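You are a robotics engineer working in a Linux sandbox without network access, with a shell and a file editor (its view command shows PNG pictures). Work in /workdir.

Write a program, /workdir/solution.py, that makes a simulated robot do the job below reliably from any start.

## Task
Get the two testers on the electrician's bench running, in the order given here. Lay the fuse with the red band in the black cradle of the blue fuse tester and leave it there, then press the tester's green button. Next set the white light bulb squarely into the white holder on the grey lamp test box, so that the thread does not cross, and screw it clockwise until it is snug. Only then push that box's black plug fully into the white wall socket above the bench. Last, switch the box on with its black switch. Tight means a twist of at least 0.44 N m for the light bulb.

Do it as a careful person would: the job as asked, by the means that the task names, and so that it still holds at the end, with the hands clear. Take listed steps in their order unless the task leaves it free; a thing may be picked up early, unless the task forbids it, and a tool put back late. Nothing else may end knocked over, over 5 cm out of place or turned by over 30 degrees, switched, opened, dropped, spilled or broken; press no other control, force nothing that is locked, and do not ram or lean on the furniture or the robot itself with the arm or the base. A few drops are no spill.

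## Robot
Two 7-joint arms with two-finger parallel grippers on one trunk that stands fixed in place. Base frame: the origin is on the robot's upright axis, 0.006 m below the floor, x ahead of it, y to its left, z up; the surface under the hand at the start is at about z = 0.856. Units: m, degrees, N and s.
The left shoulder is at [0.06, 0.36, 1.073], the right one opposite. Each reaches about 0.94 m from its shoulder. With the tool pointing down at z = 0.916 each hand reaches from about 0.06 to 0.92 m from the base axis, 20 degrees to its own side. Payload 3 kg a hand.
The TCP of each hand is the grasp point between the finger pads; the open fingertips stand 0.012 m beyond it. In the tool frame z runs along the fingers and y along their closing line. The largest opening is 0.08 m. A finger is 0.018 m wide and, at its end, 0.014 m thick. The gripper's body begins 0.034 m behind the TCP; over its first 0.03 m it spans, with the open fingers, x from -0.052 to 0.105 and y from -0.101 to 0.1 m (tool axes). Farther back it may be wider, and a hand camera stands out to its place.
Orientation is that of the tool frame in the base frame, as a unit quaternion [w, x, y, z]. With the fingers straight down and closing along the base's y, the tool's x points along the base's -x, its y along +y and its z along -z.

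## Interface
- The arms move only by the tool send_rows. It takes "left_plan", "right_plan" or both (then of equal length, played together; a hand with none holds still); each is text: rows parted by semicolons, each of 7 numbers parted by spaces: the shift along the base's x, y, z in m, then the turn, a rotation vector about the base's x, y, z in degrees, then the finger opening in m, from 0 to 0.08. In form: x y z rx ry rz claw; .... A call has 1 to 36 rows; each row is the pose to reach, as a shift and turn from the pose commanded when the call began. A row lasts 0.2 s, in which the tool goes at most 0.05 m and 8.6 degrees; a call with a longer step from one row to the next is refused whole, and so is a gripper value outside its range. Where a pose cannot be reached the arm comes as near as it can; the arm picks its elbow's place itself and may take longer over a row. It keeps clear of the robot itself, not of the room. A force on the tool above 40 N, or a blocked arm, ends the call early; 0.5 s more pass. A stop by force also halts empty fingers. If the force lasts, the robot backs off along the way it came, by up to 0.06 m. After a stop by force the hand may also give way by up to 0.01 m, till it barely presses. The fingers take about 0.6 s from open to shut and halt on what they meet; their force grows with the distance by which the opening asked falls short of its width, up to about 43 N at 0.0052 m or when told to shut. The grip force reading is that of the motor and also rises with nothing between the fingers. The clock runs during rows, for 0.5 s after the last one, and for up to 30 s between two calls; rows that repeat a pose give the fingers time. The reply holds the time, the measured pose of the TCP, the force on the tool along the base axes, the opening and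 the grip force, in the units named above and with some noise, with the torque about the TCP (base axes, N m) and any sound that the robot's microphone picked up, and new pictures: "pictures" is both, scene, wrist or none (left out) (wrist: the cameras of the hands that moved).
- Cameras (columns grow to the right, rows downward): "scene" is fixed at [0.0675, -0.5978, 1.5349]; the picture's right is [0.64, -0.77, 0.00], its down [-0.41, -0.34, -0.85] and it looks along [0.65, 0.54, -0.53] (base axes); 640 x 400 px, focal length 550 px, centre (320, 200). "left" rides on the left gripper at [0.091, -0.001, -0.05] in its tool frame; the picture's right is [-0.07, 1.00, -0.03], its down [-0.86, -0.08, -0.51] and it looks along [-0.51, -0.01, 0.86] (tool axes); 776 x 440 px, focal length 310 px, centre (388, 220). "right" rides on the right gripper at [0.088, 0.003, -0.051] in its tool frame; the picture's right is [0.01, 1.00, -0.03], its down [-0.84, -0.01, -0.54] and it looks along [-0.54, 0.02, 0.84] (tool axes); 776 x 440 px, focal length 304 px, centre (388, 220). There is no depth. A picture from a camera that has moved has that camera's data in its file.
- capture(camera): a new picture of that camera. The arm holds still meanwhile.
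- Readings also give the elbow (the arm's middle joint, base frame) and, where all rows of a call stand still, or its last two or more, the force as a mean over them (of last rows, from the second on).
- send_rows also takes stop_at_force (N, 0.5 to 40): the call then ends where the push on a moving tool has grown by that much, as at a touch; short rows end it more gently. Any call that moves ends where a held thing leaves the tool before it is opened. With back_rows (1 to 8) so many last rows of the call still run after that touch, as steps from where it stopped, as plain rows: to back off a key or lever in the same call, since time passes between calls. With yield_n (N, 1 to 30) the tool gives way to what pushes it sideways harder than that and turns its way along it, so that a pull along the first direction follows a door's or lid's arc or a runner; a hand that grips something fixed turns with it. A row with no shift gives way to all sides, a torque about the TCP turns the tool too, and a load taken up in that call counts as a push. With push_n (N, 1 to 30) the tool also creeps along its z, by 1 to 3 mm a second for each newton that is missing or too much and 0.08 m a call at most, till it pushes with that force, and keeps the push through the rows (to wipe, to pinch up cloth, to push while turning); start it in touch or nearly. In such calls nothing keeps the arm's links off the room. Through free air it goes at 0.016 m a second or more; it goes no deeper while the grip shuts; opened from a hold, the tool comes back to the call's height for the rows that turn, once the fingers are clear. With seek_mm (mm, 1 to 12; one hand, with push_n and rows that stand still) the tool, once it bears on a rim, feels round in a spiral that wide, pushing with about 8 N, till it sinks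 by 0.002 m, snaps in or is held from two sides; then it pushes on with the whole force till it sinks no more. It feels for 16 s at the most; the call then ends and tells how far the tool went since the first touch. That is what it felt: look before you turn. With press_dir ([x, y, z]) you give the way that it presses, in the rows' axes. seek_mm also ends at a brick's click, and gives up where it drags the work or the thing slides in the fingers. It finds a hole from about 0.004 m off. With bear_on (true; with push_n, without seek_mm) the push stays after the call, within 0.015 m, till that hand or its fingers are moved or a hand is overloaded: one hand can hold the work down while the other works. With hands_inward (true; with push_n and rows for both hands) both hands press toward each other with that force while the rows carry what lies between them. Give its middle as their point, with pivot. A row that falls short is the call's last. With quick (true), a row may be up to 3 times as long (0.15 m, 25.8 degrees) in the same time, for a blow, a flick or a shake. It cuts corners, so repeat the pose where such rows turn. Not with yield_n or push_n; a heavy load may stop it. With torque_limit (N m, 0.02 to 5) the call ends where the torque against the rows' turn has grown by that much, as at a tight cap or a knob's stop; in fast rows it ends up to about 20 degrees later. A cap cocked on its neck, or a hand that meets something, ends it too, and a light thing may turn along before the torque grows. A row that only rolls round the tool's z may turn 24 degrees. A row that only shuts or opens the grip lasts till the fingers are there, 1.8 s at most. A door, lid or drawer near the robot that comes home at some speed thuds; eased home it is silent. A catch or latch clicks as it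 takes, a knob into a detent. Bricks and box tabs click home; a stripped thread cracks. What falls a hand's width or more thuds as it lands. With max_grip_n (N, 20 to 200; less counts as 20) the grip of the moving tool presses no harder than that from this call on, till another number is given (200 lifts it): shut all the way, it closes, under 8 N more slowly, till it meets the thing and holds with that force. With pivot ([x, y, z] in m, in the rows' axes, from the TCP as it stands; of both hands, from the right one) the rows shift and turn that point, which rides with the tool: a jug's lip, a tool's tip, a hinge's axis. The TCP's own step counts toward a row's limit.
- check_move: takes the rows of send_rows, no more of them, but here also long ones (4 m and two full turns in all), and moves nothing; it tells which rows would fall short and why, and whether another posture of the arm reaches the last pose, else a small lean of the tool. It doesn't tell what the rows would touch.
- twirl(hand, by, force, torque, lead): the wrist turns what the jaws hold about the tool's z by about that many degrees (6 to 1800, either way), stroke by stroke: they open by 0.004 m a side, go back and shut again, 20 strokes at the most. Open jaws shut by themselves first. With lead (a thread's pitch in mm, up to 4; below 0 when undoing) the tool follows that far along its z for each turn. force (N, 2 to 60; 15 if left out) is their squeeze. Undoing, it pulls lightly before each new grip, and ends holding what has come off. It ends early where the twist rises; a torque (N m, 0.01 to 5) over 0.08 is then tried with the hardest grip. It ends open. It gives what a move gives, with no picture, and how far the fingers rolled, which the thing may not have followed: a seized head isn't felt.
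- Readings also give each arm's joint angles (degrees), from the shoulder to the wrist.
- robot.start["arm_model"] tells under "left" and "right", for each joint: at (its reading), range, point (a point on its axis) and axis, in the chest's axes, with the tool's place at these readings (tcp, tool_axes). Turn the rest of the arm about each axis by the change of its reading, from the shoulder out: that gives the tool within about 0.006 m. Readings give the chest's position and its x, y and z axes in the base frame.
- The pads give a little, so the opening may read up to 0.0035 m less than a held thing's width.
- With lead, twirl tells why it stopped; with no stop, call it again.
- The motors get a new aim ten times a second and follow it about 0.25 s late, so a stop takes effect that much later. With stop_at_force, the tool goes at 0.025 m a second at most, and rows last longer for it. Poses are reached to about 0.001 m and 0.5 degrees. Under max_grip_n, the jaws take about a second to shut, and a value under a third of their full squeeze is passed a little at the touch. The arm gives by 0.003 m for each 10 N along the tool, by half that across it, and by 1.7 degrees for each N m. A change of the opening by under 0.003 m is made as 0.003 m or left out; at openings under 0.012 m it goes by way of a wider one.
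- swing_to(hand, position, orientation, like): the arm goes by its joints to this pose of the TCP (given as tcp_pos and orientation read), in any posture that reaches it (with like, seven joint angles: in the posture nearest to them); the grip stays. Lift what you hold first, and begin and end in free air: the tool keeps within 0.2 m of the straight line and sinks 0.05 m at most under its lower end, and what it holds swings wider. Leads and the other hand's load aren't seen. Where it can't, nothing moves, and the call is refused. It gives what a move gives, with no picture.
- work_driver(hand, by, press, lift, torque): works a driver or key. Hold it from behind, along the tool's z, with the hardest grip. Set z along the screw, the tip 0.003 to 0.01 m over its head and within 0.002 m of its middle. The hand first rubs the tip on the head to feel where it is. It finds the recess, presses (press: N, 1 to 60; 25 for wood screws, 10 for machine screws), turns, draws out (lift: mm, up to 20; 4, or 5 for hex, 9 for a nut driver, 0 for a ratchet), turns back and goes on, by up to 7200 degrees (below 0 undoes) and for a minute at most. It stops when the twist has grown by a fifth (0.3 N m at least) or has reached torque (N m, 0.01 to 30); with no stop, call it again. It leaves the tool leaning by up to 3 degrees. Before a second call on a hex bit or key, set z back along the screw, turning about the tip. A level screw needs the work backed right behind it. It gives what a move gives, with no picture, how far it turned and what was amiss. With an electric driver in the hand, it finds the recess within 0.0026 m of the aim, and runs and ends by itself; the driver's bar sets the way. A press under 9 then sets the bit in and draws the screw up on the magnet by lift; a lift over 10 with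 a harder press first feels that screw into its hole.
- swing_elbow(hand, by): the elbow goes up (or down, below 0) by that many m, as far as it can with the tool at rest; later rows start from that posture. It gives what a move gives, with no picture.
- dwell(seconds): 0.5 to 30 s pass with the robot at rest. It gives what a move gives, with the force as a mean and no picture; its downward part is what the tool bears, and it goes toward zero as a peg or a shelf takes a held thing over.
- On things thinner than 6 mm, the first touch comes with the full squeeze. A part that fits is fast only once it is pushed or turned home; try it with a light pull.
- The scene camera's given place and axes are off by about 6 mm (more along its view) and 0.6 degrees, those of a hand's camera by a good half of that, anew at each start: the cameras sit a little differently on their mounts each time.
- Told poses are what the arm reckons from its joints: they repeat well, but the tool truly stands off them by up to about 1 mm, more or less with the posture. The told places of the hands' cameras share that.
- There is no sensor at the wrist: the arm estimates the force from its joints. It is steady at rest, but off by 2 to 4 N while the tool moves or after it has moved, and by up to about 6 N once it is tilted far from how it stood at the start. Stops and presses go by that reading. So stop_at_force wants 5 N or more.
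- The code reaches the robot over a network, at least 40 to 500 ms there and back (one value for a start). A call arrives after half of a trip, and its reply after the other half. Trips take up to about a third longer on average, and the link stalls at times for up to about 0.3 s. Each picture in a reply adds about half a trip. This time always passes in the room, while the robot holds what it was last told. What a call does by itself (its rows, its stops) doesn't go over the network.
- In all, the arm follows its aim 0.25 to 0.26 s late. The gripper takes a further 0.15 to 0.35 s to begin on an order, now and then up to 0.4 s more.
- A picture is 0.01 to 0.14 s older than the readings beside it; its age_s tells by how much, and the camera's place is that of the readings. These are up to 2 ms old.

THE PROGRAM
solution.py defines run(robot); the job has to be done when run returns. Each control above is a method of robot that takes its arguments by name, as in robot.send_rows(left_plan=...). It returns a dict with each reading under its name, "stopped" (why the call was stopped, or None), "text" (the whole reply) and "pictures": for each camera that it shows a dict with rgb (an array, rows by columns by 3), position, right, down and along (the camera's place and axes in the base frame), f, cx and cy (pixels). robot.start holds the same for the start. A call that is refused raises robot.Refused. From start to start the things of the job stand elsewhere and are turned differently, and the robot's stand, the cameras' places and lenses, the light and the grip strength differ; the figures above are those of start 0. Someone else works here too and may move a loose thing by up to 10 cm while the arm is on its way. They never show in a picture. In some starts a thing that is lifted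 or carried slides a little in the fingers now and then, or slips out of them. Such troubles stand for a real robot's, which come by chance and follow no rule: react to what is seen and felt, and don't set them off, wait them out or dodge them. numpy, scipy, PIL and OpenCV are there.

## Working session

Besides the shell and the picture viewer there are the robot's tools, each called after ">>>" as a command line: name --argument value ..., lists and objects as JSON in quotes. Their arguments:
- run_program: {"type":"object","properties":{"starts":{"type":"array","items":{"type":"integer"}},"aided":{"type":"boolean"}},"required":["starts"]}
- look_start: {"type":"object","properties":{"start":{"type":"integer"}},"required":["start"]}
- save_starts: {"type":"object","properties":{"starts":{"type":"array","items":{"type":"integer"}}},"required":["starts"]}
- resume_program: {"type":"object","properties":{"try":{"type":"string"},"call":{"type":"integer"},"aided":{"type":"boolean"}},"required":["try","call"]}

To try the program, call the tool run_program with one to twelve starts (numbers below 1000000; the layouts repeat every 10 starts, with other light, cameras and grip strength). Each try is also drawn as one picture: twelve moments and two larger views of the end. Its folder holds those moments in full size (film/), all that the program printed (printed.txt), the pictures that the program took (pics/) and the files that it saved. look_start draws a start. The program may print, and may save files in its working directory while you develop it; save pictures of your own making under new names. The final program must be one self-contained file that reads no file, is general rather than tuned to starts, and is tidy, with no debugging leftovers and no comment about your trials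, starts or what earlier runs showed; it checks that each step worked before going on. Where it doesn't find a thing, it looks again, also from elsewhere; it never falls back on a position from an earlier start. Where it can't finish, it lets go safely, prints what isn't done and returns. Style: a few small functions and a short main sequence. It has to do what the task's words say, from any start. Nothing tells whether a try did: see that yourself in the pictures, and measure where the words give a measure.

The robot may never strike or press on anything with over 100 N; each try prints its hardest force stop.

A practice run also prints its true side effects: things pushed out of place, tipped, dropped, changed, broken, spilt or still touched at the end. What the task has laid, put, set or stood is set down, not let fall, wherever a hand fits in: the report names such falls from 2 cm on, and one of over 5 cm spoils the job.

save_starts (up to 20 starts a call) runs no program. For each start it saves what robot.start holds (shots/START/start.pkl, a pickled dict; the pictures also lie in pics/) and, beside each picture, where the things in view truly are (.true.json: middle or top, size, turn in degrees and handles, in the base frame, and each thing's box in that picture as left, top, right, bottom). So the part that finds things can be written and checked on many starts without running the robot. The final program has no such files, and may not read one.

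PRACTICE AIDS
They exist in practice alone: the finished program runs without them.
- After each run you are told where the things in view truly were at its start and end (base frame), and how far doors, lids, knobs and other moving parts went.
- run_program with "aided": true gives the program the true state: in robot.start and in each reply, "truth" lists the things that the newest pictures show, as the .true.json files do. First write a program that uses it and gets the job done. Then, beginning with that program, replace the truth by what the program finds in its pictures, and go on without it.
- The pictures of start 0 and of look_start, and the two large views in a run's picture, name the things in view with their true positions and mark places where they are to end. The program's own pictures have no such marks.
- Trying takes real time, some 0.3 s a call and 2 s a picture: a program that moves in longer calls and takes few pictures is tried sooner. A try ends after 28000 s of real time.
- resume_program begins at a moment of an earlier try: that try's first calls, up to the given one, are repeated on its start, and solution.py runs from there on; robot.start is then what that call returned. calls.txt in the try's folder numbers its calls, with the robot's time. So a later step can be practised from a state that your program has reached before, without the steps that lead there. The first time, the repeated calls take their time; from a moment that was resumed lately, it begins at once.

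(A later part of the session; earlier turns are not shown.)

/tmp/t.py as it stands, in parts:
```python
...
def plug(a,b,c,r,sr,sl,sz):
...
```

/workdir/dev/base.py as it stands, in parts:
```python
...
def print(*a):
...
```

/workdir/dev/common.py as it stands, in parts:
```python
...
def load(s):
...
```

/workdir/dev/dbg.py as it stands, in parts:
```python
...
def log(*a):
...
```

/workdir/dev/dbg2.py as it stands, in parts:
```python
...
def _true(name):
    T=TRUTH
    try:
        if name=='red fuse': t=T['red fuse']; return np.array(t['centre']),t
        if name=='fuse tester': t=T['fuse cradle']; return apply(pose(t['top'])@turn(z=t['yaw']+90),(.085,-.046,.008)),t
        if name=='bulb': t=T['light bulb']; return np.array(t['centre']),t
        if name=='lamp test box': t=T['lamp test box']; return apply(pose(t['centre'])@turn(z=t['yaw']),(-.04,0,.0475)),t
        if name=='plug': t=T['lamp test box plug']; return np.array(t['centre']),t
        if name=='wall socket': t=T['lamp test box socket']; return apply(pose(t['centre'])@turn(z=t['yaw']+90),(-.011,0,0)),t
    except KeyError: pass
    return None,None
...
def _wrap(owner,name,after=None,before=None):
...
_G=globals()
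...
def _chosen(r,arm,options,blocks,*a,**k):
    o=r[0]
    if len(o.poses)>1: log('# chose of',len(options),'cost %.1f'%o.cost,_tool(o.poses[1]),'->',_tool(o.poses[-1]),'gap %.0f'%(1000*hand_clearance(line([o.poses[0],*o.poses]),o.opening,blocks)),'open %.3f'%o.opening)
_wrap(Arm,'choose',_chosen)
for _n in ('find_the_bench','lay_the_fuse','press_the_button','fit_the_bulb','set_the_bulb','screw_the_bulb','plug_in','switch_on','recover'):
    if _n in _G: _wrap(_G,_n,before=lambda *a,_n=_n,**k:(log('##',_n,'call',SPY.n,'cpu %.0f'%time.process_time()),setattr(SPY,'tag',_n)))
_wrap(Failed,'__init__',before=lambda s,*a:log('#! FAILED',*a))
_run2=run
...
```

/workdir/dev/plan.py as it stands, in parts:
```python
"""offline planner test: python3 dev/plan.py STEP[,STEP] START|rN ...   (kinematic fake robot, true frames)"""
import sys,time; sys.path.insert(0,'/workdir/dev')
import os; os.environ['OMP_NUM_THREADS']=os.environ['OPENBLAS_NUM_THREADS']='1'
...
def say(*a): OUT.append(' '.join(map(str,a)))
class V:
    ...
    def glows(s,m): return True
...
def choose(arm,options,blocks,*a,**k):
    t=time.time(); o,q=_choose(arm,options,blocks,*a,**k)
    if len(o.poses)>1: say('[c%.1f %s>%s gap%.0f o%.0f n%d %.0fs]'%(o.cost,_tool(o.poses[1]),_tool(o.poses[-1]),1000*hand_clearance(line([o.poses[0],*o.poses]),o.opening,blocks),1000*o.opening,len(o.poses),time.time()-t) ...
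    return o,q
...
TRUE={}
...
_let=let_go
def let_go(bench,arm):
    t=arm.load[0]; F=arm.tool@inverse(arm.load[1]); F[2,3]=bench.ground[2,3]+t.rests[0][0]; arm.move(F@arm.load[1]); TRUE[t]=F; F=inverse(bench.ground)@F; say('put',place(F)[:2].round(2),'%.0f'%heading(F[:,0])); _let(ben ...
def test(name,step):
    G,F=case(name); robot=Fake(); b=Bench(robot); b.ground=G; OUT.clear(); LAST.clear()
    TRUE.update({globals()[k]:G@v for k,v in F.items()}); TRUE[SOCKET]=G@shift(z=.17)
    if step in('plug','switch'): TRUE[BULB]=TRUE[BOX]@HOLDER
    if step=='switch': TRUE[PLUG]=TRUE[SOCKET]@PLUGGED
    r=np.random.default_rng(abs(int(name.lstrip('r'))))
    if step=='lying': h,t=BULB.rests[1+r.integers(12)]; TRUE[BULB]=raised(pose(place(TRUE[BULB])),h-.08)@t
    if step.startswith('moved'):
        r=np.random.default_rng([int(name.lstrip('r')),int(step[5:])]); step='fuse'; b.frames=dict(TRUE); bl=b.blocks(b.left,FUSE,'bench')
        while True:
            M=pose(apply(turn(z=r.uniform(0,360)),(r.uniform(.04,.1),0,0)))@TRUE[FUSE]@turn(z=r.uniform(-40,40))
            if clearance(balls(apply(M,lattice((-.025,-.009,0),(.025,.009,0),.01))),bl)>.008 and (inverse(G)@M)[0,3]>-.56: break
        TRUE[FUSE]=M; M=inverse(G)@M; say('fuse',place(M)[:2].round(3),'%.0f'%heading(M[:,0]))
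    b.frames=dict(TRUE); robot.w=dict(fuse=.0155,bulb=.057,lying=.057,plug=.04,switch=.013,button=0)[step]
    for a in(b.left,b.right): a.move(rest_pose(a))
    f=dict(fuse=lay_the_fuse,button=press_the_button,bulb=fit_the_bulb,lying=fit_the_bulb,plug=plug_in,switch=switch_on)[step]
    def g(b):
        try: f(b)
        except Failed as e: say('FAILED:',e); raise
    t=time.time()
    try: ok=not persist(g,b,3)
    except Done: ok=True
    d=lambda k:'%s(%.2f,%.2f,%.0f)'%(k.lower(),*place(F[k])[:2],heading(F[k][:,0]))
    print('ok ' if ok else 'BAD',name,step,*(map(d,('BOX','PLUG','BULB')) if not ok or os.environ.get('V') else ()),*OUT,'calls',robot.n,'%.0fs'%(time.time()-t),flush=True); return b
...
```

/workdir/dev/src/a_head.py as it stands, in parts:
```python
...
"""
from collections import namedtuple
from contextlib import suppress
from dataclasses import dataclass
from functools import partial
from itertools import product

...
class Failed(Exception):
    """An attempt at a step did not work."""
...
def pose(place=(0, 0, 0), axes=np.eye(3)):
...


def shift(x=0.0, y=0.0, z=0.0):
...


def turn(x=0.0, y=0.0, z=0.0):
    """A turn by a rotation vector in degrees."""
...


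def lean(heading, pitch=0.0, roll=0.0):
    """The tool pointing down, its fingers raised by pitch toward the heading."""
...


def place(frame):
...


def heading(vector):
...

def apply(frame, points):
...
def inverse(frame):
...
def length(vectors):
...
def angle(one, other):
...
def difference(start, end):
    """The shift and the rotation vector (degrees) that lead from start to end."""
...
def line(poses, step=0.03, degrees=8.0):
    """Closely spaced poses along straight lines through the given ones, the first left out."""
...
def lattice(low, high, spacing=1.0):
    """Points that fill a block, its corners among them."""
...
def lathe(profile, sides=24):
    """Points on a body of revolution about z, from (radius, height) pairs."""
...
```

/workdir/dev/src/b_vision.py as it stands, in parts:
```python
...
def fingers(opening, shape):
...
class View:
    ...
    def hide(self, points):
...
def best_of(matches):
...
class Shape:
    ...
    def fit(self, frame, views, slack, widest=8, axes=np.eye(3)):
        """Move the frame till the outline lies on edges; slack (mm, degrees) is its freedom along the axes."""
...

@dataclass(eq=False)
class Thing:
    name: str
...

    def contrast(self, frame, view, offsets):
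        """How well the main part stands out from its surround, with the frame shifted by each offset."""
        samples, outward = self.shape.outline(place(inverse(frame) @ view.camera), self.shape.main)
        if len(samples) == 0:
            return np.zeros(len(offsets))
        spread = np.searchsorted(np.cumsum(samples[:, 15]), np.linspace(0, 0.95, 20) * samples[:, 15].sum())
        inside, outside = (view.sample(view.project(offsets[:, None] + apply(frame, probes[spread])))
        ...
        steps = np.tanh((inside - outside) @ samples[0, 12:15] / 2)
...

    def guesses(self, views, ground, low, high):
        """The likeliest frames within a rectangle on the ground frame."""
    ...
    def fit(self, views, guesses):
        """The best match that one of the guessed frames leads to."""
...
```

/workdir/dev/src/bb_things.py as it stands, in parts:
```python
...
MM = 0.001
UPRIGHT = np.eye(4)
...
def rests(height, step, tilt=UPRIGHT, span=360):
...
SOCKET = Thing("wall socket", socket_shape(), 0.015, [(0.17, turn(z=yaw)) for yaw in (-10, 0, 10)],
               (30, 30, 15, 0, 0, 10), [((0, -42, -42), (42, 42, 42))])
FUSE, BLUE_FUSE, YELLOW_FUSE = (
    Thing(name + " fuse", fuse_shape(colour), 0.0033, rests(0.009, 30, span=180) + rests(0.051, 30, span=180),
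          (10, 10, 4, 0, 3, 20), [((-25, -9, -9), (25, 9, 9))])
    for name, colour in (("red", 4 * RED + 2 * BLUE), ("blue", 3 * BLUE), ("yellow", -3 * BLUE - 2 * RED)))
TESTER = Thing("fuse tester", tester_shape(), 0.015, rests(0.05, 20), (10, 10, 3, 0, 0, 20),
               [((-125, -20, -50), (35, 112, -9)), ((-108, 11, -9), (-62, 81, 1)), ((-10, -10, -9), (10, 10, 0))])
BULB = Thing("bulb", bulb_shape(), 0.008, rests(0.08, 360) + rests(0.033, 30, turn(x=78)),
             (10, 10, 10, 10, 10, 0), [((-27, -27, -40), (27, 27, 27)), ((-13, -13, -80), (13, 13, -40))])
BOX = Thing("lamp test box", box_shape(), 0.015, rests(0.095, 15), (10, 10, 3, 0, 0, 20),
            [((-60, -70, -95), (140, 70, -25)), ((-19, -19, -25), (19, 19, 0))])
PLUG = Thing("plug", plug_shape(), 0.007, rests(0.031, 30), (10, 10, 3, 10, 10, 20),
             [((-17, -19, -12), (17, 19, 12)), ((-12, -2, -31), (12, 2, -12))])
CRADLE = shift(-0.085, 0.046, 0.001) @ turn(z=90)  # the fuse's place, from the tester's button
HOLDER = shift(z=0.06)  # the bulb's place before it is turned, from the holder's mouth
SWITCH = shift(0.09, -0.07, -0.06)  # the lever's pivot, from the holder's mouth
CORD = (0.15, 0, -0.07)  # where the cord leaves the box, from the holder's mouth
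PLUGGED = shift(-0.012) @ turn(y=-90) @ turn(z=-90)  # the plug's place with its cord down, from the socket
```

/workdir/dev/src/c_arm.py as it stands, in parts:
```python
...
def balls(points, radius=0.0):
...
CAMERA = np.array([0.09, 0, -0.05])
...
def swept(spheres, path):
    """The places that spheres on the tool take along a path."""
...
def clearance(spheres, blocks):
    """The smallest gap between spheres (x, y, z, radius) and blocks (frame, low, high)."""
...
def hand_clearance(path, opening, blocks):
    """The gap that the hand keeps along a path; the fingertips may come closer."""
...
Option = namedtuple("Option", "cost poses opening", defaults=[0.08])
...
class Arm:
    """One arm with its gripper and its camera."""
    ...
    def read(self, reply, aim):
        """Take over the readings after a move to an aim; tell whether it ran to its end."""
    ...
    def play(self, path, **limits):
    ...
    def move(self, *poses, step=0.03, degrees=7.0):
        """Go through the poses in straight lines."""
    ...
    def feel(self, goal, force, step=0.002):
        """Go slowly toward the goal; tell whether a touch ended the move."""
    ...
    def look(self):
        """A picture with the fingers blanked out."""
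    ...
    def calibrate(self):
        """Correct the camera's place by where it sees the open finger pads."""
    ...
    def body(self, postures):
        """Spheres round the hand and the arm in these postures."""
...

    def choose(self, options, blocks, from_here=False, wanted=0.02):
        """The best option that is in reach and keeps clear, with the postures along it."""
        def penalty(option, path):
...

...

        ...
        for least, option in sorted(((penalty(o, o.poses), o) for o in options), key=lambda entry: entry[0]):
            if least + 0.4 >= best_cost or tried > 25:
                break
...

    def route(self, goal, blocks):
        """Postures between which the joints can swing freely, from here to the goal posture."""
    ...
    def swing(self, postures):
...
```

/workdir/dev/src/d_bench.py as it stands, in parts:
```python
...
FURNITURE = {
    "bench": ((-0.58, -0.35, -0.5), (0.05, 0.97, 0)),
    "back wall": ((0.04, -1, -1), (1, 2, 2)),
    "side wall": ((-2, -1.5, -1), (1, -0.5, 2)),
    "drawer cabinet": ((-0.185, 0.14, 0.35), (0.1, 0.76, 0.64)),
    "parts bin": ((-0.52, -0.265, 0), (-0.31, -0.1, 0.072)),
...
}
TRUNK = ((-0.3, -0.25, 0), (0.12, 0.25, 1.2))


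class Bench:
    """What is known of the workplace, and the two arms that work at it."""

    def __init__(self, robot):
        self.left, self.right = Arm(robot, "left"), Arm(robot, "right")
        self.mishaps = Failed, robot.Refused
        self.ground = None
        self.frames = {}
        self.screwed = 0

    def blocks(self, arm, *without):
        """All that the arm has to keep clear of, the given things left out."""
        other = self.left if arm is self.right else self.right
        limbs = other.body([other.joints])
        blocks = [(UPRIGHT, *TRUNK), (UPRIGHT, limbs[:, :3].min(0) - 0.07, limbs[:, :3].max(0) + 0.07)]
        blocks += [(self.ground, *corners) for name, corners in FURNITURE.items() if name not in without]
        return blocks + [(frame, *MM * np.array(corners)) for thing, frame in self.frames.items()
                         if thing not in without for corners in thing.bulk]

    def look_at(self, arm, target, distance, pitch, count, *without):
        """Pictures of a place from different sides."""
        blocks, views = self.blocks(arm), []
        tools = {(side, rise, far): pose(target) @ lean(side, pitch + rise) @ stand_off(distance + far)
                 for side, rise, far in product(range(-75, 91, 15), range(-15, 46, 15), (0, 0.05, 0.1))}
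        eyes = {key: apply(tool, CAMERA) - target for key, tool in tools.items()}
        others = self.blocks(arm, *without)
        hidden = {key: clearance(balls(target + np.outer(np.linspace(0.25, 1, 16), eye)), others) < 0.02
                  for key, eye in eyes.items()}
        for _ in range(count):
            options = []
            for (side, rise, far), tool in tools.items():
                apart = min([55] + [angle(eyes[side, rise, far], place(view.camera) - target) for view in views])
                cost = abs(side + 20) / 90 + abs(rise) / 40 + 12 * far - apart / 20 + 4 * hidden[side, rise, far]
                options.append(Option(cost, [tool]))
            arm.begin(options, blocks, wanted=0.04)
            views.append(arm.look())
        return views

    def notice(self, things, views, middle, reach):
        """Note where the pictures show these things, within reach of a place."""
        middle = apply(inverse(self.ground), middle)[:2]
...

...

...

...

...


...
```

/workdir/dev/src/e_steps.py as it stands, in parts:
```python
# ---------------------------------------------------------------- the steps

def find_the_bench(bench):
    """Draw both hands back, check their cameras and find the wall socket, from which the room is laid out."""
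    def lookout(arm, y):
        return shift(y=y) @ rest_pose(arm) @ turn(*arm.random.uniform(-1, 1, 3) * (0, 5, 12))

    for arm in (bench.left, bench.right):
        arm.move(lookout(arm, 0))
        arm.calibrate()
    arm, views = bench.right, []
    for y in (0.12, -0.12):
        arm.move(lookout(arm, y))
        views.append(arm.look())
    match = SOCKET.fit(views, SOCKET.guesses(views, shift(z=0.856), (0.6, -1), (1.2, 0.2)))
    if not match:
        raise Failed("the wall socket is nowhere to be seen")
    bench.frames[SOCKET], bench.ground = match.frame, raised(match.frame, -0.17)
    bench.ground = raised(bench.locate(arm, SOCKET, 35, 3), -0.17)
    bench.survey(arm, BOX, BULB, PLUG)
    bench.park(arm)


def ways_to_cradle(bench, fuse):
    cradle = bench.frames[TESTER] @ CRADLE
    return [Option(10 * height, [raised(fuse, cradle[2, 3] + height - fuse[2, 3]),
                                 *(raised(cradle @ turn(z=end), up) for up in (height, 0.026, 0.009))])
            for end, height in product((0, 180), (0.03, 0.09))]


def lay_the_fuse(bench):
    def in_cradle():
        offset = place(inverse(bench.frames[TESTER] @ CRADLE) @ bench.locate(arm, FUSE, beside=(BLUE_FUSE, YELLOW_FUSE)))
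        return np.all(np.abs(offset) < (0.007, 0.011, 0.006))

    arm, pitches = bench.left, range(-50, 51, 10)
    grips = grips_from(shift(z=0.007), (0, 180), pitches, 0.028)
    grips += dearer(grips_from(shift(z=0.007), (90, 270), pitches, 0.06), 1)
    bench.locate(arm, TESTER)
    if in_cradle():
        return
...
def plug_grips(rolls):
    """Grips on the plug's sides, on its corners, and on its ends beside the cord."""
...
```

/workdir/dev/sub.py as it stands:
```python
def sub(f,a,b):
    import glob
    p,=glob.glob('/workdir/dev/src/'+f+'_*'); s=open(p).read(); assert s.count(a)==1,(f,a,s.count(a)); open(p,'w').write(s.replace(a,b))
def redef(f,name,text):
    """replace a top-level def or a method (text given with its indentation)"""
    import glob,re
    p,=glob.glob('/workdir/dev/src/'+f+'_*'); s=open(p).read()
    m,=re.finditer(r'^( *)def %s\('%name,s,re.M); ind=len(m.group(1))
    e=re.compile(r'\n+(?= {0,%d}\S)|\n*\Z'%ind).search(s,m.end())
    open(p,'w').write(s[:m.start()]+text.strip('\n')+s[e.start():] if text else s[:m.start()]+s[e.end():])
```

```bash
cd /workdir && cp -r dev/src dev/src_020 && python3 - <<'EOF'
import sys; sys.path.insert(0,'/workdir/dev')
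from sub import *
s=open('dev/src/d_bench.py').read()
head=s[:s.index('class Bench:')]
open('dev/src/d_bench.py','w').write(head+'''class Bench:
    """What is known of the workplace. One arm works at it while the other one rests."""

    def __init__(self, robot):
        self.arm, self.idle = Arm(robot, "right"), Arm(robot, "left")
        self.mishaps = Failed, robot.Refused
        self.ground = None
        self.frames, self.first_frames = {}, {}
        self.screwed = 0

    def use(self, side):
        if self.arm.side != side:
            self.park()
            self.arm, self.idle = self.idle, self.arm
        return self.arm

    def park(self):
        self.begin([Option(0, [rest_pose(self.arm)])])

    def blocks(self, *without):
        """All that the arm has to keep clear of, the given things left out."""
        limbs = self.idle.body([self.idle.joints])[:, :3]
        blocks = [(UPRIGHT, *TRUNK), (UPRIGHT, limbs.min(0) - 0.07, limbs.max(0) + 0.07)]
        blocks += [(self.ground, *corners) for name, corners in FURNITURE.items() if name not in without]
        return blocks + [(frame, *MM * np.array(corners)) for thing, frame in self.frames.items()
                         if thing not in without for corners in thing.bulk]

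    def begin(self, options, *without, wanted=0.02):
        """Choose one of the options, in which the given things may be touched, and swing to its first pose."""
        option, postures = self.arm.choose(options, self.blocks(*without), wanted=wanted)
        self.arm.swing(self.arm.route(postures[0], self.blocks()))
        if option.opening != self.arm.opening:
            self.arm.grip(option.opening)
        return option

    def allows(self, plan, thing, frame):
        """Whether a plan could be made if the thing had this frame."""
        imagined = copy(self)
        imagined.frames = {**self.frames, thing: frame}
        try:
            plan(imagined)
        except Blocked:
            return False
        return True

    def look_at(self, target, distance, pitch, count, *without):
        """Pictures of a place from different sides."""
        tools = {(side, rise, far): pose(target) @ lean(side, pitch + rise) @ stand_off(distance + far)
                 for side, rise, far in product(range(-75, 91, 15), range(-15, 46, 15), (0, 0.05, 0.1))}
        eyes = {key: apply(tool, CAMERA) - target for key, tool in tools.items()}
        blocks, views = self.blocks(*without), []
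        hidden = {key: clearance(balls(target + np.outer(np.linspace(0.25, 1, 16), eye)), blocks) < 0.02
                  for key, eye in eyes.items()}
        for _ in range(count):
            options = []
            for (side, rise, far), tool in tools.items():
                apart = min([55] + [angle(eyes[side, rise, far], place(view.camera) - target) for view in views])
                cost = abs(side + 20) / 90 + abs(rise) / 40 + 12 * far - apart / 20 + 4 * hidden[side, rise, far]
                options.append(Option(cost, [tool]))
            self.begin(options, wanted=0.04)
            views.append(self.arm.look())
        return views

    def notice(self, things, views, middle, reach):
        """Note where the pictures show these things, within reach of a place."""
        middle = apply(inverse(self.ground), middle)[:2]
        low, high = np.clip([middle - reach, middle + reach], (-0.55, -0.3), (-0.02, 0.92))
        for thing in things:
            known = [self.frames.pop(thing)] if thing in self.frames else []
            match = thing.fit(views, [*known, *thing.guesses(views, self.ground, low, high)])
            if match:
                self.frames[thing] = match.frame

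    def survey(self, *things):
        """Look over the arm's side of the bench till these things are found."""
        for x, y in LOOKOUTS[self.arm.side]:
            missing, middle = [thing for thing in things if thing not in self.frames], apply(self.ground, (x, y, 0.1))
            if missing:
                self.notice(missing, self.look_at(middle, 0.33, 0, 2), middle, 0.28)

    def locate(self, thing, pitch=0, count=2, beside=()):
        """Find a thing and measure from close by where it is, and which other things lie beside it."""
        for _ in range(3):
            self.survey(thing)
            if thing in self.frames:
                middle = place(self.frames[thing])
                self.notice([thing, *beside], self.look_at(middle, 0.2, pitch, count, thing), middle, 0.057)
                if thing in self.frames and length(place(self.frames[thing]) - middle) < 0.04:
                    return self.frames[thing]
        raise Failed(f"the {thing.name} is nowhere to be seen")

    def confirm(self, thing, view):
        """Correct a thing's frame by one more picture, which has to show it still there."""
        match = thing.shape.fit(self.frames[thing], [view], np.minimum(thing.slack, (2, 2, 1, 0.5, 0.5, 1)), 14)
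        if match.support < 0.25:
            raise Failed(f"the {thing.name} is no longer where it was")
        self.frames[thing] = match.frame
        return match.frame


def rest_pose(arm):
    return shift(0.34, 0.42 if arm.side == "left" else -0.42, 1.25) @ lean(0, 15)


def stand_off(distance):
    """The tool's shift from a place that its camera sees from this distance, clear of the fingers."""
    return shift(*distance * np.array([0.42, 0, -0.91]) - CAMERA)


# ---------------------------------------------------------------- carrying

def raised(frame, by):
    return shift(z=by) @ frame


def grips_from(frame, headings, pitches, opening, back=0.05, cost=0):
    """Ways to bring the fingers round a frame's origin."""
    return [Option(cost + abs(pitch) / 40, frame @ lean(side, pitch) @ [shift(z=-back), UPRIGHT], opening)
            for side, pitch in product(headings, pitches)]


@dataclass
class Errand:
    """A thing to be taken with one of the grips and brought along one of its ways."""
    thing: Thing
    grips: list
    ways: Callable  # gives the ways on from the bench and the thing's frame
    touching: int = 0  # in so many last poses of a way the thing touches its target
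    lift: float = 0.012

    def free_ways(self, bench, frame):
        spheres, blocks = self.thing.surface(), bench.blocks(self.thing, "bench")
        needed = min(0.002, clearance(swept(spheres, [frame]), blocks) - 0.002)
        return [way for way in self.ways(bench, frame) if needed < clearance(
            swept(spheres, line([frame, frame, *way.poses[:-self.touching or None]])), blocks)]

    def options(self, bench):
        frame, blocks = bench.frames[self.thing], bench.blocks(self.thing)
        grips = [grip for grip in self.grips if hand_clearance(frame @ grip.poses, grip.opening, blocks) > 0]
        lifted = raised(frame, self.lift)
        return [Option(grip.cost + way.cost, [*frame @ grip.poses, *[lifted, *way.poses] @ grip.poses[1]], grip.opening)
                for grip, way in product(grips, grips and self.free_ways(bench, lifted))]

    def plan(self, bench):
        bench.arm.choose(self.options(bench), bench.blocks(self.thing), patience=0)

    def fetch(self, bench):
        """Pick the thing up and carry it."""
        arm, thing = bench.arm, self.thing
        grip = inverse(bench.frames[thing]) @ bench.begin(self.options(bench), thing).poses[1]
        goal = bench.confirm(thing, arm.look()) @ grip
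        if arm.feel(goal, 9) and length(place(goal - arm.tool)) > 0.005:
            raise Failed(f"something is in the way of the {thing.name}")
        arm.grip(0)
        arm.load = thing, grip
        arm.move(raised(arm.aim, self.lift), step=0.005)
        return self.carry(bench)

    def carry(self, bench):
        """Bring the thing along the best way, up to the poses in which it touches; return these."""
        arm, frame = bench.arm, check_load(bench.arm)[0]
        options = [Option(way.cost, way.poses @ arm.load[1], arm.width + 0.01) for way in self.free_ways(bench, frame)]
        way, postures = arm.choose(options, bench.blocks(self.thing), from_here=True)
        first, last = np.split(way.poses, [len(way.poses) - self.touching])
        postures = postures[:len(line([arm.tool, *first]))]
        arm.swing(postures[(len(postures) - 1) % 2::2])
        return last @ inverse(arm.load[1])


def check_load(arm):
    """See how the load sits between the fingers; return its frame and the picture with it blanked out."""
    (thing, grip), view = arm.load, arm.look()
    if arm.width < 0.012:
        raise Failed(f"the {thing.name} is not in the hand")
    match = best_of(thing.shape.fit(arm.tool @ pose(slide) @ inverse(grip), [view], (4, 0.5, 4, 0, 5, 0), 20, grip[:3, :3])
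                    for slide in lattice((-0.005, 0, -0.005), (0.005, 0, 0.005), 0.005))
    frame = match.frame if match else arm.tool @ inverse(grip)
    arm.load = thing, inverse(frame) @ arm.tool
    view.hide(apply(frame, thing.shape.samples[:, :3]))
    return frame, view


def insert(bench, target, seat, force, short):
    """Push the load along its axis into a seat on the target, trying round it while it stops too short."""
    arm, seat = bench.arm, inverse(bench.frames[target]) @ seat
    for aside in [(0, 0, 0), *lathe([(0.002, 0)], 6)]:
        view = check_load(arm)[1]
        goal, grip = bench.confirm(target, view) @ seat @ pose(aside), arm.load[1]
        arm.move(goal @ shift(z=0.026) @ grip, step=0.005, degrees=3)
        touched = arm.feel(goal @ shift(z=-0.005 - 0.0004 * force) @ grip, force)
        if touched and (inverse(goal) @ arm.tool @ inverse(grip))[2, 3] < short:
            return
        arm.move(goal @ shift(z=0.028) @ grip, step=0.005)
    raise Failed(f"the {arm.load[0].name} does not go into the {target.name}")


def let_go(bench):
    thing, grip = bench.arm.load
    bench.frames[thing], bench.arm.load = bench.arm.tool @ inverse(grip), None
    withdraw(bench, thing)


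def withdraw(bench, *without):
    """Open the fingers a little and draw them back from what they were at."""
    arm = bench.arm
    arm.grip(min(0.08, arm.width + 0.016))
    options = [Option(abs(up) * 10 - back * 20, [raised(arm.aim @ shift(z=-back), up)], arm.width)
               for back, up in product((0.07, 0.05, 0.03), (0, 0.02, -0.02))]
    arm.move(*arm.choose(options, bench.blocks(*without), from_here=True, wanted=0.01)[0].poses, step=0.015)


def press(bench, thing, spot, pitches, forces, sound):
    """Push with shut fingers on a spot of a thing, harder each time till the sound comes; tell whether it did."""
    arm, frame, spot = bench.arm, bench.frames[thing], raised(spot, 0.012)
    way = bench.begin(grips_from(frame @ spot, range(0, 360, 30), pitches, 0, 0.035), thing)
    frame, touch = bench.confirm(thing, arm.look()), inverse(frame) @ way.poses[1]
    arm.move(frame @ raised(touch, 0.012), step=0.01)
    arm.sounds = ""
    for force in forces:
        if sound not in arm.sounds:
            arm.feel(frame @ raised(touch, -0.024), force)
    arm.move(frame @ raised(touch, 0.012), way.poses[0], step=0.01)
    return sound in arm.sounds


# ---------------------------------------------------------------- making way

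def stood(frame, spot, more):
    """A frame set upright on a spot and turned by some more degrees."""
    return pose(spot) @ turn(z=heading(frame[:, 0]) + more)


def cord_span(bench, plug):
    return length(apply(plug, (0, -0.05, 0)) - apply(bench.frames[BOX], CORD))


def open_places(bench, thing, frame):
    """Frames in which a thing could stand freely on the bench, the handiest first."""
    blocks, ends = bench.blocks(thing, "bench"), []
    cord = thing is PLUG and max(cord_span(bench, plug) for plug in (frame, bench.frames[SOCKET] @ PLUGGED))
    for spot in apply(bench.ground, lattice((-0.27, -0.2, 0), (-0.09, 0.8, 0), 0.03)):
        gap = clearance(balls(spot + lattice((0, 0, 0.01), (0, 0, 0.3), 0.1)), blocks)
        for more in range(-90, 91, 45) if gap > 0.04 else ():
            end = raised(stood(frame, spot, more), thing.rests[0][0])
            if not cord or cord_span(bench, end) < cord:
                ends.append((5 * length(place(end - frame)) + abs(more) / 45 + 0.2 / gap, end))
    return [end for _, end in sorted(ends, key=lambda entry: entry[0])]


def ways_up(bench, frame, height):
    """Ways to a height above the bench: straight, or by way of a place farther from the wall."""
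    lows = [pose(-away * bench.ground[:3, 0]) @ frame for away in (0, 0.05, 0.11)]
    return [[low, raised(low, bench.ground[2, 3] + height - low[2, 3])] for low in lows]


def ways_down(ends, bench, frame):
    return [Option(rank / 4 + 5 * lift, [*stops, raised(end, lift), raised(end, 0.01)])
            for (rank, end), lift in product(enumerate(ends), (0.015, 0.1))
            for stops in ways_up(bench, frame, end[2, 3] - bench.ground[2, 3] + lift)]


def set_down(bench):
    bench.arm.feel(raised(bench.arm.aim, -0.016), 6)
    let_go(bench)


def make_way(bench, plan, thing, grips, places):
    """While a plan is blocked, move the thing to one of the places with which it would not be."""
    side = bench.arm.side
    for _ in range(3):
        if bench.allows(plan, thing, bench.frames[thing]):
            return
        ends = list(islice(filter(partial(bench.allows, plan, thing), places(bench, thing, bench.frames[thing])), 6))
        bench.use("right")
        Errand(thing, grips, partial(ways_down, ends)).fetch(bench)
        set_down(bench)
        bench.locate(thing)
        bench.use(side)


def recover(bench):
    """After a mishap, set down what the hand holds and draw it back."""
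    arm = bench.arm
    if arm.load and arm.width > 0.012:
        thing, grip = arm.load
        Errand(thing, [], partial(ways_down, open_places(bench, thing, arm.tool @ inverse(grip))[:30])).carry(bench)
        set_down(bench)
    arm.load = None
    if clearance(balls([place(arm.tool)]), bench.blocks()) < 0.03:
        withdraw(bench, FUSE, BULB, PLUG)


''')
sub('d','TRUNK = ((-0.3, -0.25, 0), (0.12, 0.25, 1.2))\n','''TRUNK = ((-0.3, -0.25, 0), (0.12, 0.25, 1.2))
LOOKOUTS = {"left": [(-0.35, 0.57), (-0.25, 0.4), (-0.45, 0.7)], "right": [(-0.2, 0.2), (-0.15, -0.05), (-0.25, 0.35)]}
''')
open('dev/src/e_steps.py','w').write('''# ---------------------------------------------------------------- the steps

def find_the_bench(bench):
    """Draw both hands back, check their cameras and find the wall socket, from which the room is laid out."""
    def lookout(arm, y):
        return shift(y=y) @ rest_pose(arm) @ turn(*arm.random.uniform(-1, 1, 3) * (0, 5, 12))

    views = []
    for arm in (bench.idle, bench.arm):
        arm.move(lookout(arm, 0))
        arm.calibrate()
    for y in (0.12, -0.12):
        bench.arm.move(lookout(bench.arm, y))
        views.append(bench.arm.look())
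    match = SOCKET.fit(views, SOCKET.guesses(views, shift(z=0.856), (0.6, -1), (1.2, 0.2)))
    if not match:
        raise Failed("the wall socket is nowhere to be seen")
    bench.frames[SOCKET], bench.ground = match.frame, raised(match.frame, -0.17)
    bench.ground = raised(bench.locate(SOCKET, 35, 3), -0.17)
    bench.survey(BOX, BULB, PLUG)


def ways_to_cradle(bench, fuse):
    cradle = bench.frames[TESTER] @ CRADLE
    return [Option(10 * height, [raised(fuse, cradle[2, 3] + height - fuse[2, 3]),
                                 *(raised(cradle @ turn(z=end), up) for up in (height, 0.026, 0.009))])
            for end, height in product((0, 180), (0.03, 0.09))]


def lay_the_fuse(bench):
    def in_cradle():
        fuse = bench.locate(FUSE, beside=(BLUE_FUSE, YELLOW_FUSE))
        return np.all(np.abs(place(inverse(bench.frames[TESTER] @ CRADLE) @ fuse)) < (0.007, 0.011, 0.006))

    arm, errand = bench.use("left"), Errand(FUSE, FUSE_GRIPS, ways_to_cradle, 1)
    bench.locate(TESTER)
    if in_cradle():
        return
    make_way(bench, errand.plan, BULB, BULB_GRIPS, open_places)
    above, = errand.fetch(bench)
    insert(bench, TESTER, raised(above, -0.009), 6, 0.012)
    arm.move(raised(arm.aim, 0.001))
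    let_go(bench)
    if not in_cradle():
        raise Failed("the fuse does not lie in the cradle")


def press_the_button(bench):
    if not press(bench, TESTER, UPRIGHT, [0], (10, 20, 32), "click"):
        raise Failed("the button does not click")


def nudges(bench, thing, frame):
    """Frames a little beside the one in which the box stood at first, the nearest first."""
    middle = bench.first_frames.setdefault(thing, frame) @ shift(0.04)
    moves = sorted((move for move in lattice((-1, -1, -1), (1, 1, 1), 0.34) if length(move) < 1.1), key=length)
    frames = [middle @ shift(0.036 * x, 0.036 * y) @ turn(z=21 * z) @ shift(-0.04) for x, y, z in moves]
    blocks = bench.blocks(thing, "bench")
    return [frame for frame in frames if clearance(swept(thing.surface(), [frame]), blocks) > 0.01]


def plan_ahead(bench):
    """Plan to take up the plug and to work the switch, with the bulb in its holder."""
    bench.frames[BULB] = bench.frames[BOX] @ HOLDER
    ends = open_places(bench, PLUG, bench.frames[PLUG])[:3]
    Errand(PLUG, PLUG_GRIPS + AWKWARD_PLUG_GRIPS, partial(ways_down, ends)).plan(bench)
    bench.frames[PLUG] = bench.frames[SOCKET] @ PLUGGED
    bench.frames[BOX] = pose(0.008 * bench.ground[:3, 0]) @ bench.frames[BOX]
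    bench.arm.choose(ways_to_switch(bench.frames[BOX]), bench.blocks(), patience=0)


def make_room_at_the_box(bench):
    bench.use("right")
    bench.locate(BOX)
    bench.locate(PLUG, 10)
    make_way(bench, plan_ahead, BOX, BOX_GRIPS, nudges)


def ways_to_turn(_, bulb):
    return [Option(60 / stroke, [bulb, bulb @ turn(z=-stroke)]) for stroke in (100, 60, 35)]


def ways_to_holder(bench, bulb):
    seats = [stood(bulb, place(bench.frames[BOX] @ HOLDER), more) for more in range(-150, 181, 30)]
    return [Option(length(difference(bulb, seat)[1]) / 90 + way.cost,
                   [raised(bulb, seat[2, 3] + 0.035 - bulb[2, 3]), raised(seat, 0.035), raised(seat, 0.028), *way.poses])
            for seat in seats for way in ways_to_turn(bench, seat)]


def screw(arm, start, end, most):
    """Turn the bulb in strokes from one pose to another till it resists; return by how many degrees."""
    turned, free = 0, True
    while free and turned < most:
        arm.move(start)
        arm.grip(0)
        free = arm.play(line([start, end], degrees=3), torque_limit=0.7)
        turned += length(difference(start, arm.tool)[1])
        arm.grip(0.074)
    return turned


def fit_the_bulb(bench):
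    arm, holder, bulb = bench.arm, bench.locate(BOX) @ HOLDER, bench.locate(BULB, 15)
    if bulb[2, 2] > 0.95:
        bulb = bench.frames[BULB] = pose(place(bulb))
    if length(place(holder - bulb)) < 0.015:
        seat, end = Errand(BULB, BULB_GRIPS, ways_to_turn, 2, lift=0).fetch(bench)
    else:
        seat, end = Errand(BULB, BULB_GRIPS, ways_to_holder, 2).fetch(bench)
        insert(bench, BOX, seat, 6, 0.006)
        bench.screwed = 0
    bench.frames[BULB], arm.load = pose(place(arm.aim @ inverse(arm.load[1]))), None
    start = arm.aim
    end = bench.frames[BULB] @ raised(inverse(seat) @ end, -0.002) @ inverse(bench.frames[BULB]) @ start
    turned = screw(arm, start, end, 720)
    bench.screwed += turned
    if bench.screwed < 120:
        screw(arm, end, start, bench.screwed + 30)
        bench.screwed = 0
        raise Failed("the bulb's thread is crossed")
    withdraw(bench, BULB)
    if turned >= 720:
        raise Failed("the bulb does not get snug")


def ways_to_socket(bench, plug):
    home = bench.frames[SOCKET] @ PLUGGED
    level, ways = home @ shift(z=0.09) @ turn(x=-70), []
    swivel = (heading(level[:, 0]) - heading(plug[:, 0])) % 360
    for (low, high), by in product(ways_up(bench, plug, 0.12) + ways_up(bench, plug, 0.17), (swivel, swivel - 360)):
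        halfway = stood(plug, place(high + level) / 2, by / 2)
        ways.append(Option(abs(by) / 180 + 5 * length(place(high - plug)),
                           [low, high, halfway, level, home @ shift(z=0.035), home @ shift(z=0.005)]))
    return ways


def plug_in(bench):
    def proud():
        return length(place(bench.locate(PLUG, 25, 3) - home))

    home, errand = bench.frames[SOCKET] @ PLUGGED, Errand(PLUG, PLUG_GRIPS, ways_to_socket, 1)
    if proud() > 0.02:
        make_way(bench, errand.plan, PLUG, PLUG_GRIPS + AWKWARD_PLUG_GRIPS, open_places)
        errand.fetch(bench)
        insert(bench, SOCKET, home, 36, 0.009)
        let_go(bench)
    else:
        press(bench, PLUG, shift(z=0.012), (-20, 20), [38], "snap")
    if proud() > 0.003:
        raise Failed("the plug is not fully in")


def ways_to_switch(box):
    """Ways to pinch the lever and raise it by turning the hand about its pivot."""
    ways = []
    for pitch, roll, twist in product(range(15, 56, 5), (0, 180), (0, -15, 15)):
        pinch = turn(x=25) @ shift(y=-0.025) @ turn(y=twist) @ turn(x=-25) @ lean(90, pitch, roll)
        poses = [pinch @ shift(z=-0.05), *(turn(x=-up) @ pinch for up in range(0, 37, 9))]
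        ways.append(Option(abs(pitch - 40) / 40 + abs(twist) / 10, box @ SWITCH @ poses, 0.03))
    return ways


def switch_on(bench):
    way = bench.begin(ways_to_switch(bench.locate(BOX, 20)))
    bench.arm.feel(way.poses[1], 8)
    bench.arm.grip(0)
    bench.arm.move(*way.poses[2:], step=0.003, degrees=4)
    withdraw(bench)
    bulb = place(bench.frames[BOX] @ HOLDER)
    if not any(view.glows(bulb) for view in bench.look_at(bulb, 0.25, 20, 2, BULB)):
        raise Failed("the bulb does not light")


def persist(step, bench, attempts=5):
    """Try a step till it works; return what went wrong last if it never does."""
    for _ in range(attempts):
        try:
            return step(bench)
        except bench.mishaps as error:
            trouble = error
        with suppress(*bench.mishaps):
            recover(bench)
    return trouble


STEPS = [find_the_bench, lay_the_fuse, press_the_button, make_room_at_the_box, fit_the_bulb, plug_in, switch_on]


def run(robot):
    bench = Bench(robot)
    for number, step in enumerate(STEPS):
        trouble = persist(step, bench)
        if trouble:
            print(f"Not done, as {trouble}:", ", ".join(left.__name__.replace("_", " ") for left in STEPS[number:]))
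            break
    with suppress(*bench.mishaps):
        bench.park()
''')
sub('d','''@dataclass
class Errand:''','''def plug_grips(cost, aside, headings, opening, rolls=(0,)):
    return [grip._replace(poses=grip.poses @ turn(x=roll))
            for height, roll in product((0.004, 0.011), rolls)
            for grip in grips_from(shift(aside, 0, height), headings, range(-50, 51, 10), opening,
                                   cost=cost + 100 * height + abs(roll) / 8)]


FUSE_GRIPS = (grips_from(shift(z=0.007), (0, 180), range(-50, 51, 10), 0.028)
              + grips_from(shift(z=0.007), (90, 270), range(-50, 51, 10), 0.06, cost=1))
BULB_GRIPS = (grips_from(UPRIGHT, range(0, 360, 30), range(0, 71, 10), 0.08, 0.07)
              + grips_from(UPRIGHT, range(0, 360, 30), range(-80, -39, 10), 0.08, 0.07, cost=4))
BOX_GRIPS = grips_from(shift(z=-0.006), range(0, 360, 30), range(-40, 41, 20), 0.06)
PLUG_GRIPS = plug_grips(0, 0, (90, 270), 0.054) + plug_grips(2, 0, (40, 140, 220, 320), 0.068)
AWKWARD_PLUG_GRIPS = (plug_grips(0, 0, (90, 270), 0.054, (-8, 8)) + plug_grips(2, 0, (40, 140, 220, 320), 0.068, (-8, 8))
                      + plug_grips(3, 0.016, (0, 180), 0.058, (0, -8, 8)) + plug_grips(3, -0.016, (0, 180), 0.058, (0, -8, 8)))


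@dataclass
class Errand:''')
sub('a','''from collections import namedtuple
from contextlib import suppress
''','''from collections import namedtuple
from collections.abc import Callable
from contextlib import suppress
from copy import copy
''')
sub('a','import product','import islice, product')
sub('b','''    def contrast(self''','''    def surface(self):
        return balls(np.vstack([lattice(*MM * np.array(corners), 0.03) for corners in self.bulk]))

    def contrast(self''')
redef('c','begin','')
sub('c','from_here=False, wanted=0.02):\n        """The best','from_here=False, wanted=0.02, patience=25):\n        """The best')
sub('c','if least + 0.4 >= best_cost or tried > 25:','if least + 0.4 >= best_cost or best and tried >= patience:')

s=open('dev/plan.py').read()
s=s.replace("def let_go(bench,arm):\n    t=","def let_go(bench):\n    arm=bench.arm; t=").replace("_let(bench,arm)","_let(bench)").replace("say('put',","say('put',t.name,")
s=s.replace("b.blocks(b.left,FUSE,'bench')","b.blocks(FUSE,'bench')").replace("for a in(b.left,b.right): a.move(rest_pose(a))","for a in(b.arm,b.idle): a.move(rest_pose(a))\n    if step=='button': b.use('left')")
s=s.replace("switch=switch_on)[step]","switch=switch_on,room=make_room_at_the_box,all=everything)[step]").replace("button=0)[step]","button=0,room=.04,all=.04)[step]")
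s=s.replace("def test(name,step):","""def everything(b):
    make_room_at_the_box(b); r=b.arm.robot
    for f,w,t,F in((fit_the_bulb,.057,BULB,TRUE[BOX]@HOLDER),(plug_in,.04,PLUG,TRUE[SOCKET]@PLUGGED)):
        r.w=w
        try: f(b)
        except Done: b.arm.load=None; withdraw(b,t); TRUE[t]=b.frames[t]=F
    r.w=.013; switch_on(b)
def test(name,step):""")
s=s.replace("if len(o.poses)>1: say(","if len(o.poses)>1 and not k.get('from_here') and 'patience' not in k: say(")
s=s.replace("persist(g,b,3)","persist(g,b,int(os.environ.get('A',1)))")
open('dev/plan.py','w').write(s)
s=open('dev/dbg2.py').read()
s=s.replace("'set_the_bulb','screw_the_bulb'","'make_room_at_the_box','set_down'").replace("if len(o.poses)>1: log(","if len(o.poses)>1 and 'patience' not in k: log(")
s=s.replace("        if name=='red fuse': t=T['red fuse']","        if name.endswith(' fuse'): t=T[name]")
open('dev/dbg2.py','w').write(s)
EOF
tail -12 dev/src/c_arm.py; cat > dev/pp <<'EOF'
#!/bin/bash
# usage: dev/pp STEPS cases...   (offline planner on two cores)
s=$1; shift; printf '%s\n' "$@" | timeout ${T:-560} xargs -P2 -n1 python3 /workdir/dev/plan.py $s
EOF
chmod +x dev/pp; dev/pp all 0 1 2 3 4 5 6 7 8 9 13 14 18 19 23
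```

```text
        for joints, tool in zip(postures, self.chain.forward(postures)[7]):
            x, y, z, w = Rotation.from_matrix(tool[:3, :3]).as_quat().tolist()
            if not self.read(self.robot.swing_to(hand=self.side, position=place(tool).tolist(),
                                                 orientation=[w, x, y, z], like=np.degrees(joints).tolist()), tool):
                raise Failed(f"the {self.side} arm was stopped on its way")

def joint_line(stops, step):
    """Postures at most a step apart through the given ones, the first left out."""
    return [joints for start, end in zip(stops, stops[1:])
            for joints in np.linspace(start, end, int(np.abs(end - start).max() / step) + 2)[1:]]


ok  0 all [c1.8 0/30/-0.5>-60/30/-0.5 gap23 o80 n8 2s] [c2.3 62/20/+0.3>7/70/-0.9 gap27 o54 n9 3s] [c0.1 97/45/+0.7>97/9/+0.2 gap13 o30 n6 0s] calls 115 13s
ok  1 all [c7.5 -0/70/+0.9>-35/70/+0.9 gap17 o80 n8 6s] [c1.5 29/40/+0.6>29/40/+0.6 gap14 o54 n7 1s] put plug [-0.14  0.01] -59 [c1.9 -151/20/-0.3>-2/70/+0.9 gap11 o54 n9 3s] [c0.1 -17/45/+0.7>-17/9/+0.2 gap17 o30 n6 0s] calls 163 40s
ok  2 all [c2.0 0/40/-0.6>-60/40/-0.6 gap13 o80 n8 3s] [c0.5 -51/0/-0.0>-51/0/-0.0 gap55 o54 n7 8s] put plug [-0.12 -0.17] -135 [c3.9 79/30/-0.5>18/71/+0.6 gap21 o68 n9 1s] [c0.1 -88/45/+0.7>-88/9/+0.2 gap17 o30 n6 0s] calls 134 30s
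ok  3 all [c1.1 26/40/-0.6>19/40/-0.6 gap60 o60 n7 1s] put lamp test box [-0.17  0.21] -8 [c2.5 90/60/-0.9>30/60/-0.9 gap11 o80 n8 3s] [c2.9 39/31/+0.5>39/31/+0.5 gap4 o54 n7 0s] put plug [-0.14 -0.02] 116 [c1.9 23/10/-0.2>-3/80/+1.0 gap18 o54 n9 2s] [c1.6 60/47/+0.7>23/17/+0.1 gap13 o30 n6 0s] calls 213 36s
ok  5 all [c1.8 0/30/-0.5>-60/30/-0.5 gap22 o80 n8 2s] [c2.5 -42/20/-0.3>-4/70/+0.9 gap7 o54 n9 3s] [c0.1 42/45/+0.7>42/9/+0.2 gap17 o30 n6 0s] calls 128 11s
ok  6 all [c0.6 30/20/-0.3>16/20/-0.3 gap33 o60 n7 0s] put lamp test box [-0.18  0.13] -12 [c2.0 0/40/-0.6>-60/40/-0.6 gap16 o80 n8 3s] [c4.2 66/31/+0.5>21/31/+0.5 gap18 o68 n7 2s] put plug [-0.09 -0.05] -133 [c3.6 85/20/+0.3>14/77/-0.6 gap15 o68 n9 1s] [c0.4 76/55/+0.8>76/19/+0.3 gap7 o30 n6 0s] calls 153 146s
ok  4 all [c3.2 90/60/-0.9>-30/60/-0.9 gap12 o80 n8 2s] [c4.0 1/21/-0.3>1/21/-0.3 gap16 o68 n7 1s] put plug [-0.17  0.01] 14 [c4.1 -21/20/+0.3>-11/77/-0.6 gap5 o68 n9 20s] [c0.2 -46/50/+0.8>-46/14/+0.2 gap12 o30 n6 0s] calls 160 229s
ok  7 all [c3.2 90/60/-0.9>-30/60/-0.9 gap12 o80 n8 2s] [c5.2 3/31/-0.5>3/31/-0.5 gap12 o58 n7 0s] put plug [-0.14 -0.02] -18 [c3.5 -153/10/+0.2>13/84/-0.6 gap14 o68 n9 8s] [c0.1 -27/45/+0.7>-27/9/+0.2 gap17 o30 n6 0s] calls 167 64s
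ok  9 all [c1.8 0/30/-0.5>-60/30/-0.5 gap12 o80 n8 2s] [c4.5 21/30/-0.5>30/71/+0.6 gap17 o68 n9 1s] [c0.1 10/35/+0.6>-170/1/-0.0 gap10 o30 n6 0s] calls 119 7s
BAD 8 all box(-0.17,0.04,10) plug(-0.03,0.18,115) bulb(-0.26,0.40,2) FAILED: the right hand finds no clear way calls 16 36s
ok  13 all [c1.1 56/40/-0.6>49/40/-0.6 gap60 o60 n7 0s] put lamp test box [-0.17  0.21] -8 [c2.2 60/50/-0.8>0/50/-0.8 gap8 o80 n8 3s] [c2.9 39/31/+0.5>39/31/+0.5 gap4 o54 n7 0s] put plug [-0.14 -0.02] 116 [c2.5 23/30/+0.5>-3/60/-0.9 gap24 o54 n9 3s] [c1.6 60/47/+0.7>23/17/+0.1 gap13 o30 n6 0s] calls 171 43s
BAD 18 all box(-0.17,0.04,10) plug(-0.03,0.18,115) bulb(-0.26,0.40,2) FAILED: the right hand finds no clear way calls 17 36s
ok  14 all [c3.2 90/60/-0.9>-30/60/-0.9 gap12 o80 n8 2s] [c4.0 1/21/-0.3>1/21/-0.3 gap16 o68 n7 1s] put plug [-0.14  0.01] 14 [c5.2 -21/20/-0.3>-11/77/+0.6 gap13 o68 n9 15s] [c0.2 -46/50/+0.8>-46/14/+0.2 gap12 o30 n6 0s] calls 177 107s
BAD 23 all box(-0.16,0.19,-1) plug(-0.03,0.07,116) bulb(-0.27,0.38,3) [c1.1 26/40/-0.6>19/40/-0.6 gap60 o60 n7 0s] put lamp test box [-0.17  0.21] -8 [c2.5 90/60/-0.9>30/60/-0.9 gap11 o80 n8 3s] [c2.9 39/31/+0.5>39/31/+0.5 gap4 o54 n7 0s] put plug [-0.14 -0.02] 116 [c2.5 23/20/+0.3>-3/70/-0.9 gap15 o54 n9 4s] FAILED: the right hand finds no clear way calls 158 53s
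```

```bash
cd /workdir && python3 - <<'EOF'
import sys; sys.path.insert(0,'/workdir/dev')
from sub import *
sub('c','its way")\n\ndef joint_line','its way")\n\n\ndef joint_line')
EOF
echo '
STEPS=[s for s in STEPS if s not in (lay_the_fuse,press_the_button)]
' > dev/nofuse.py; python3 - <<'EOF'
s=open('/workdir/dev/dbg2.py').read()
s=s.replace("_wrap(Failed,","STEPS=[_G[s.__name__] for s in STEPS]\n_wrap(Failed,")
open('/workdir/dev/dbg2.py','w').write(s)
EOF
dev/mk dev/nofuse.py
```

```text
(no output)
```

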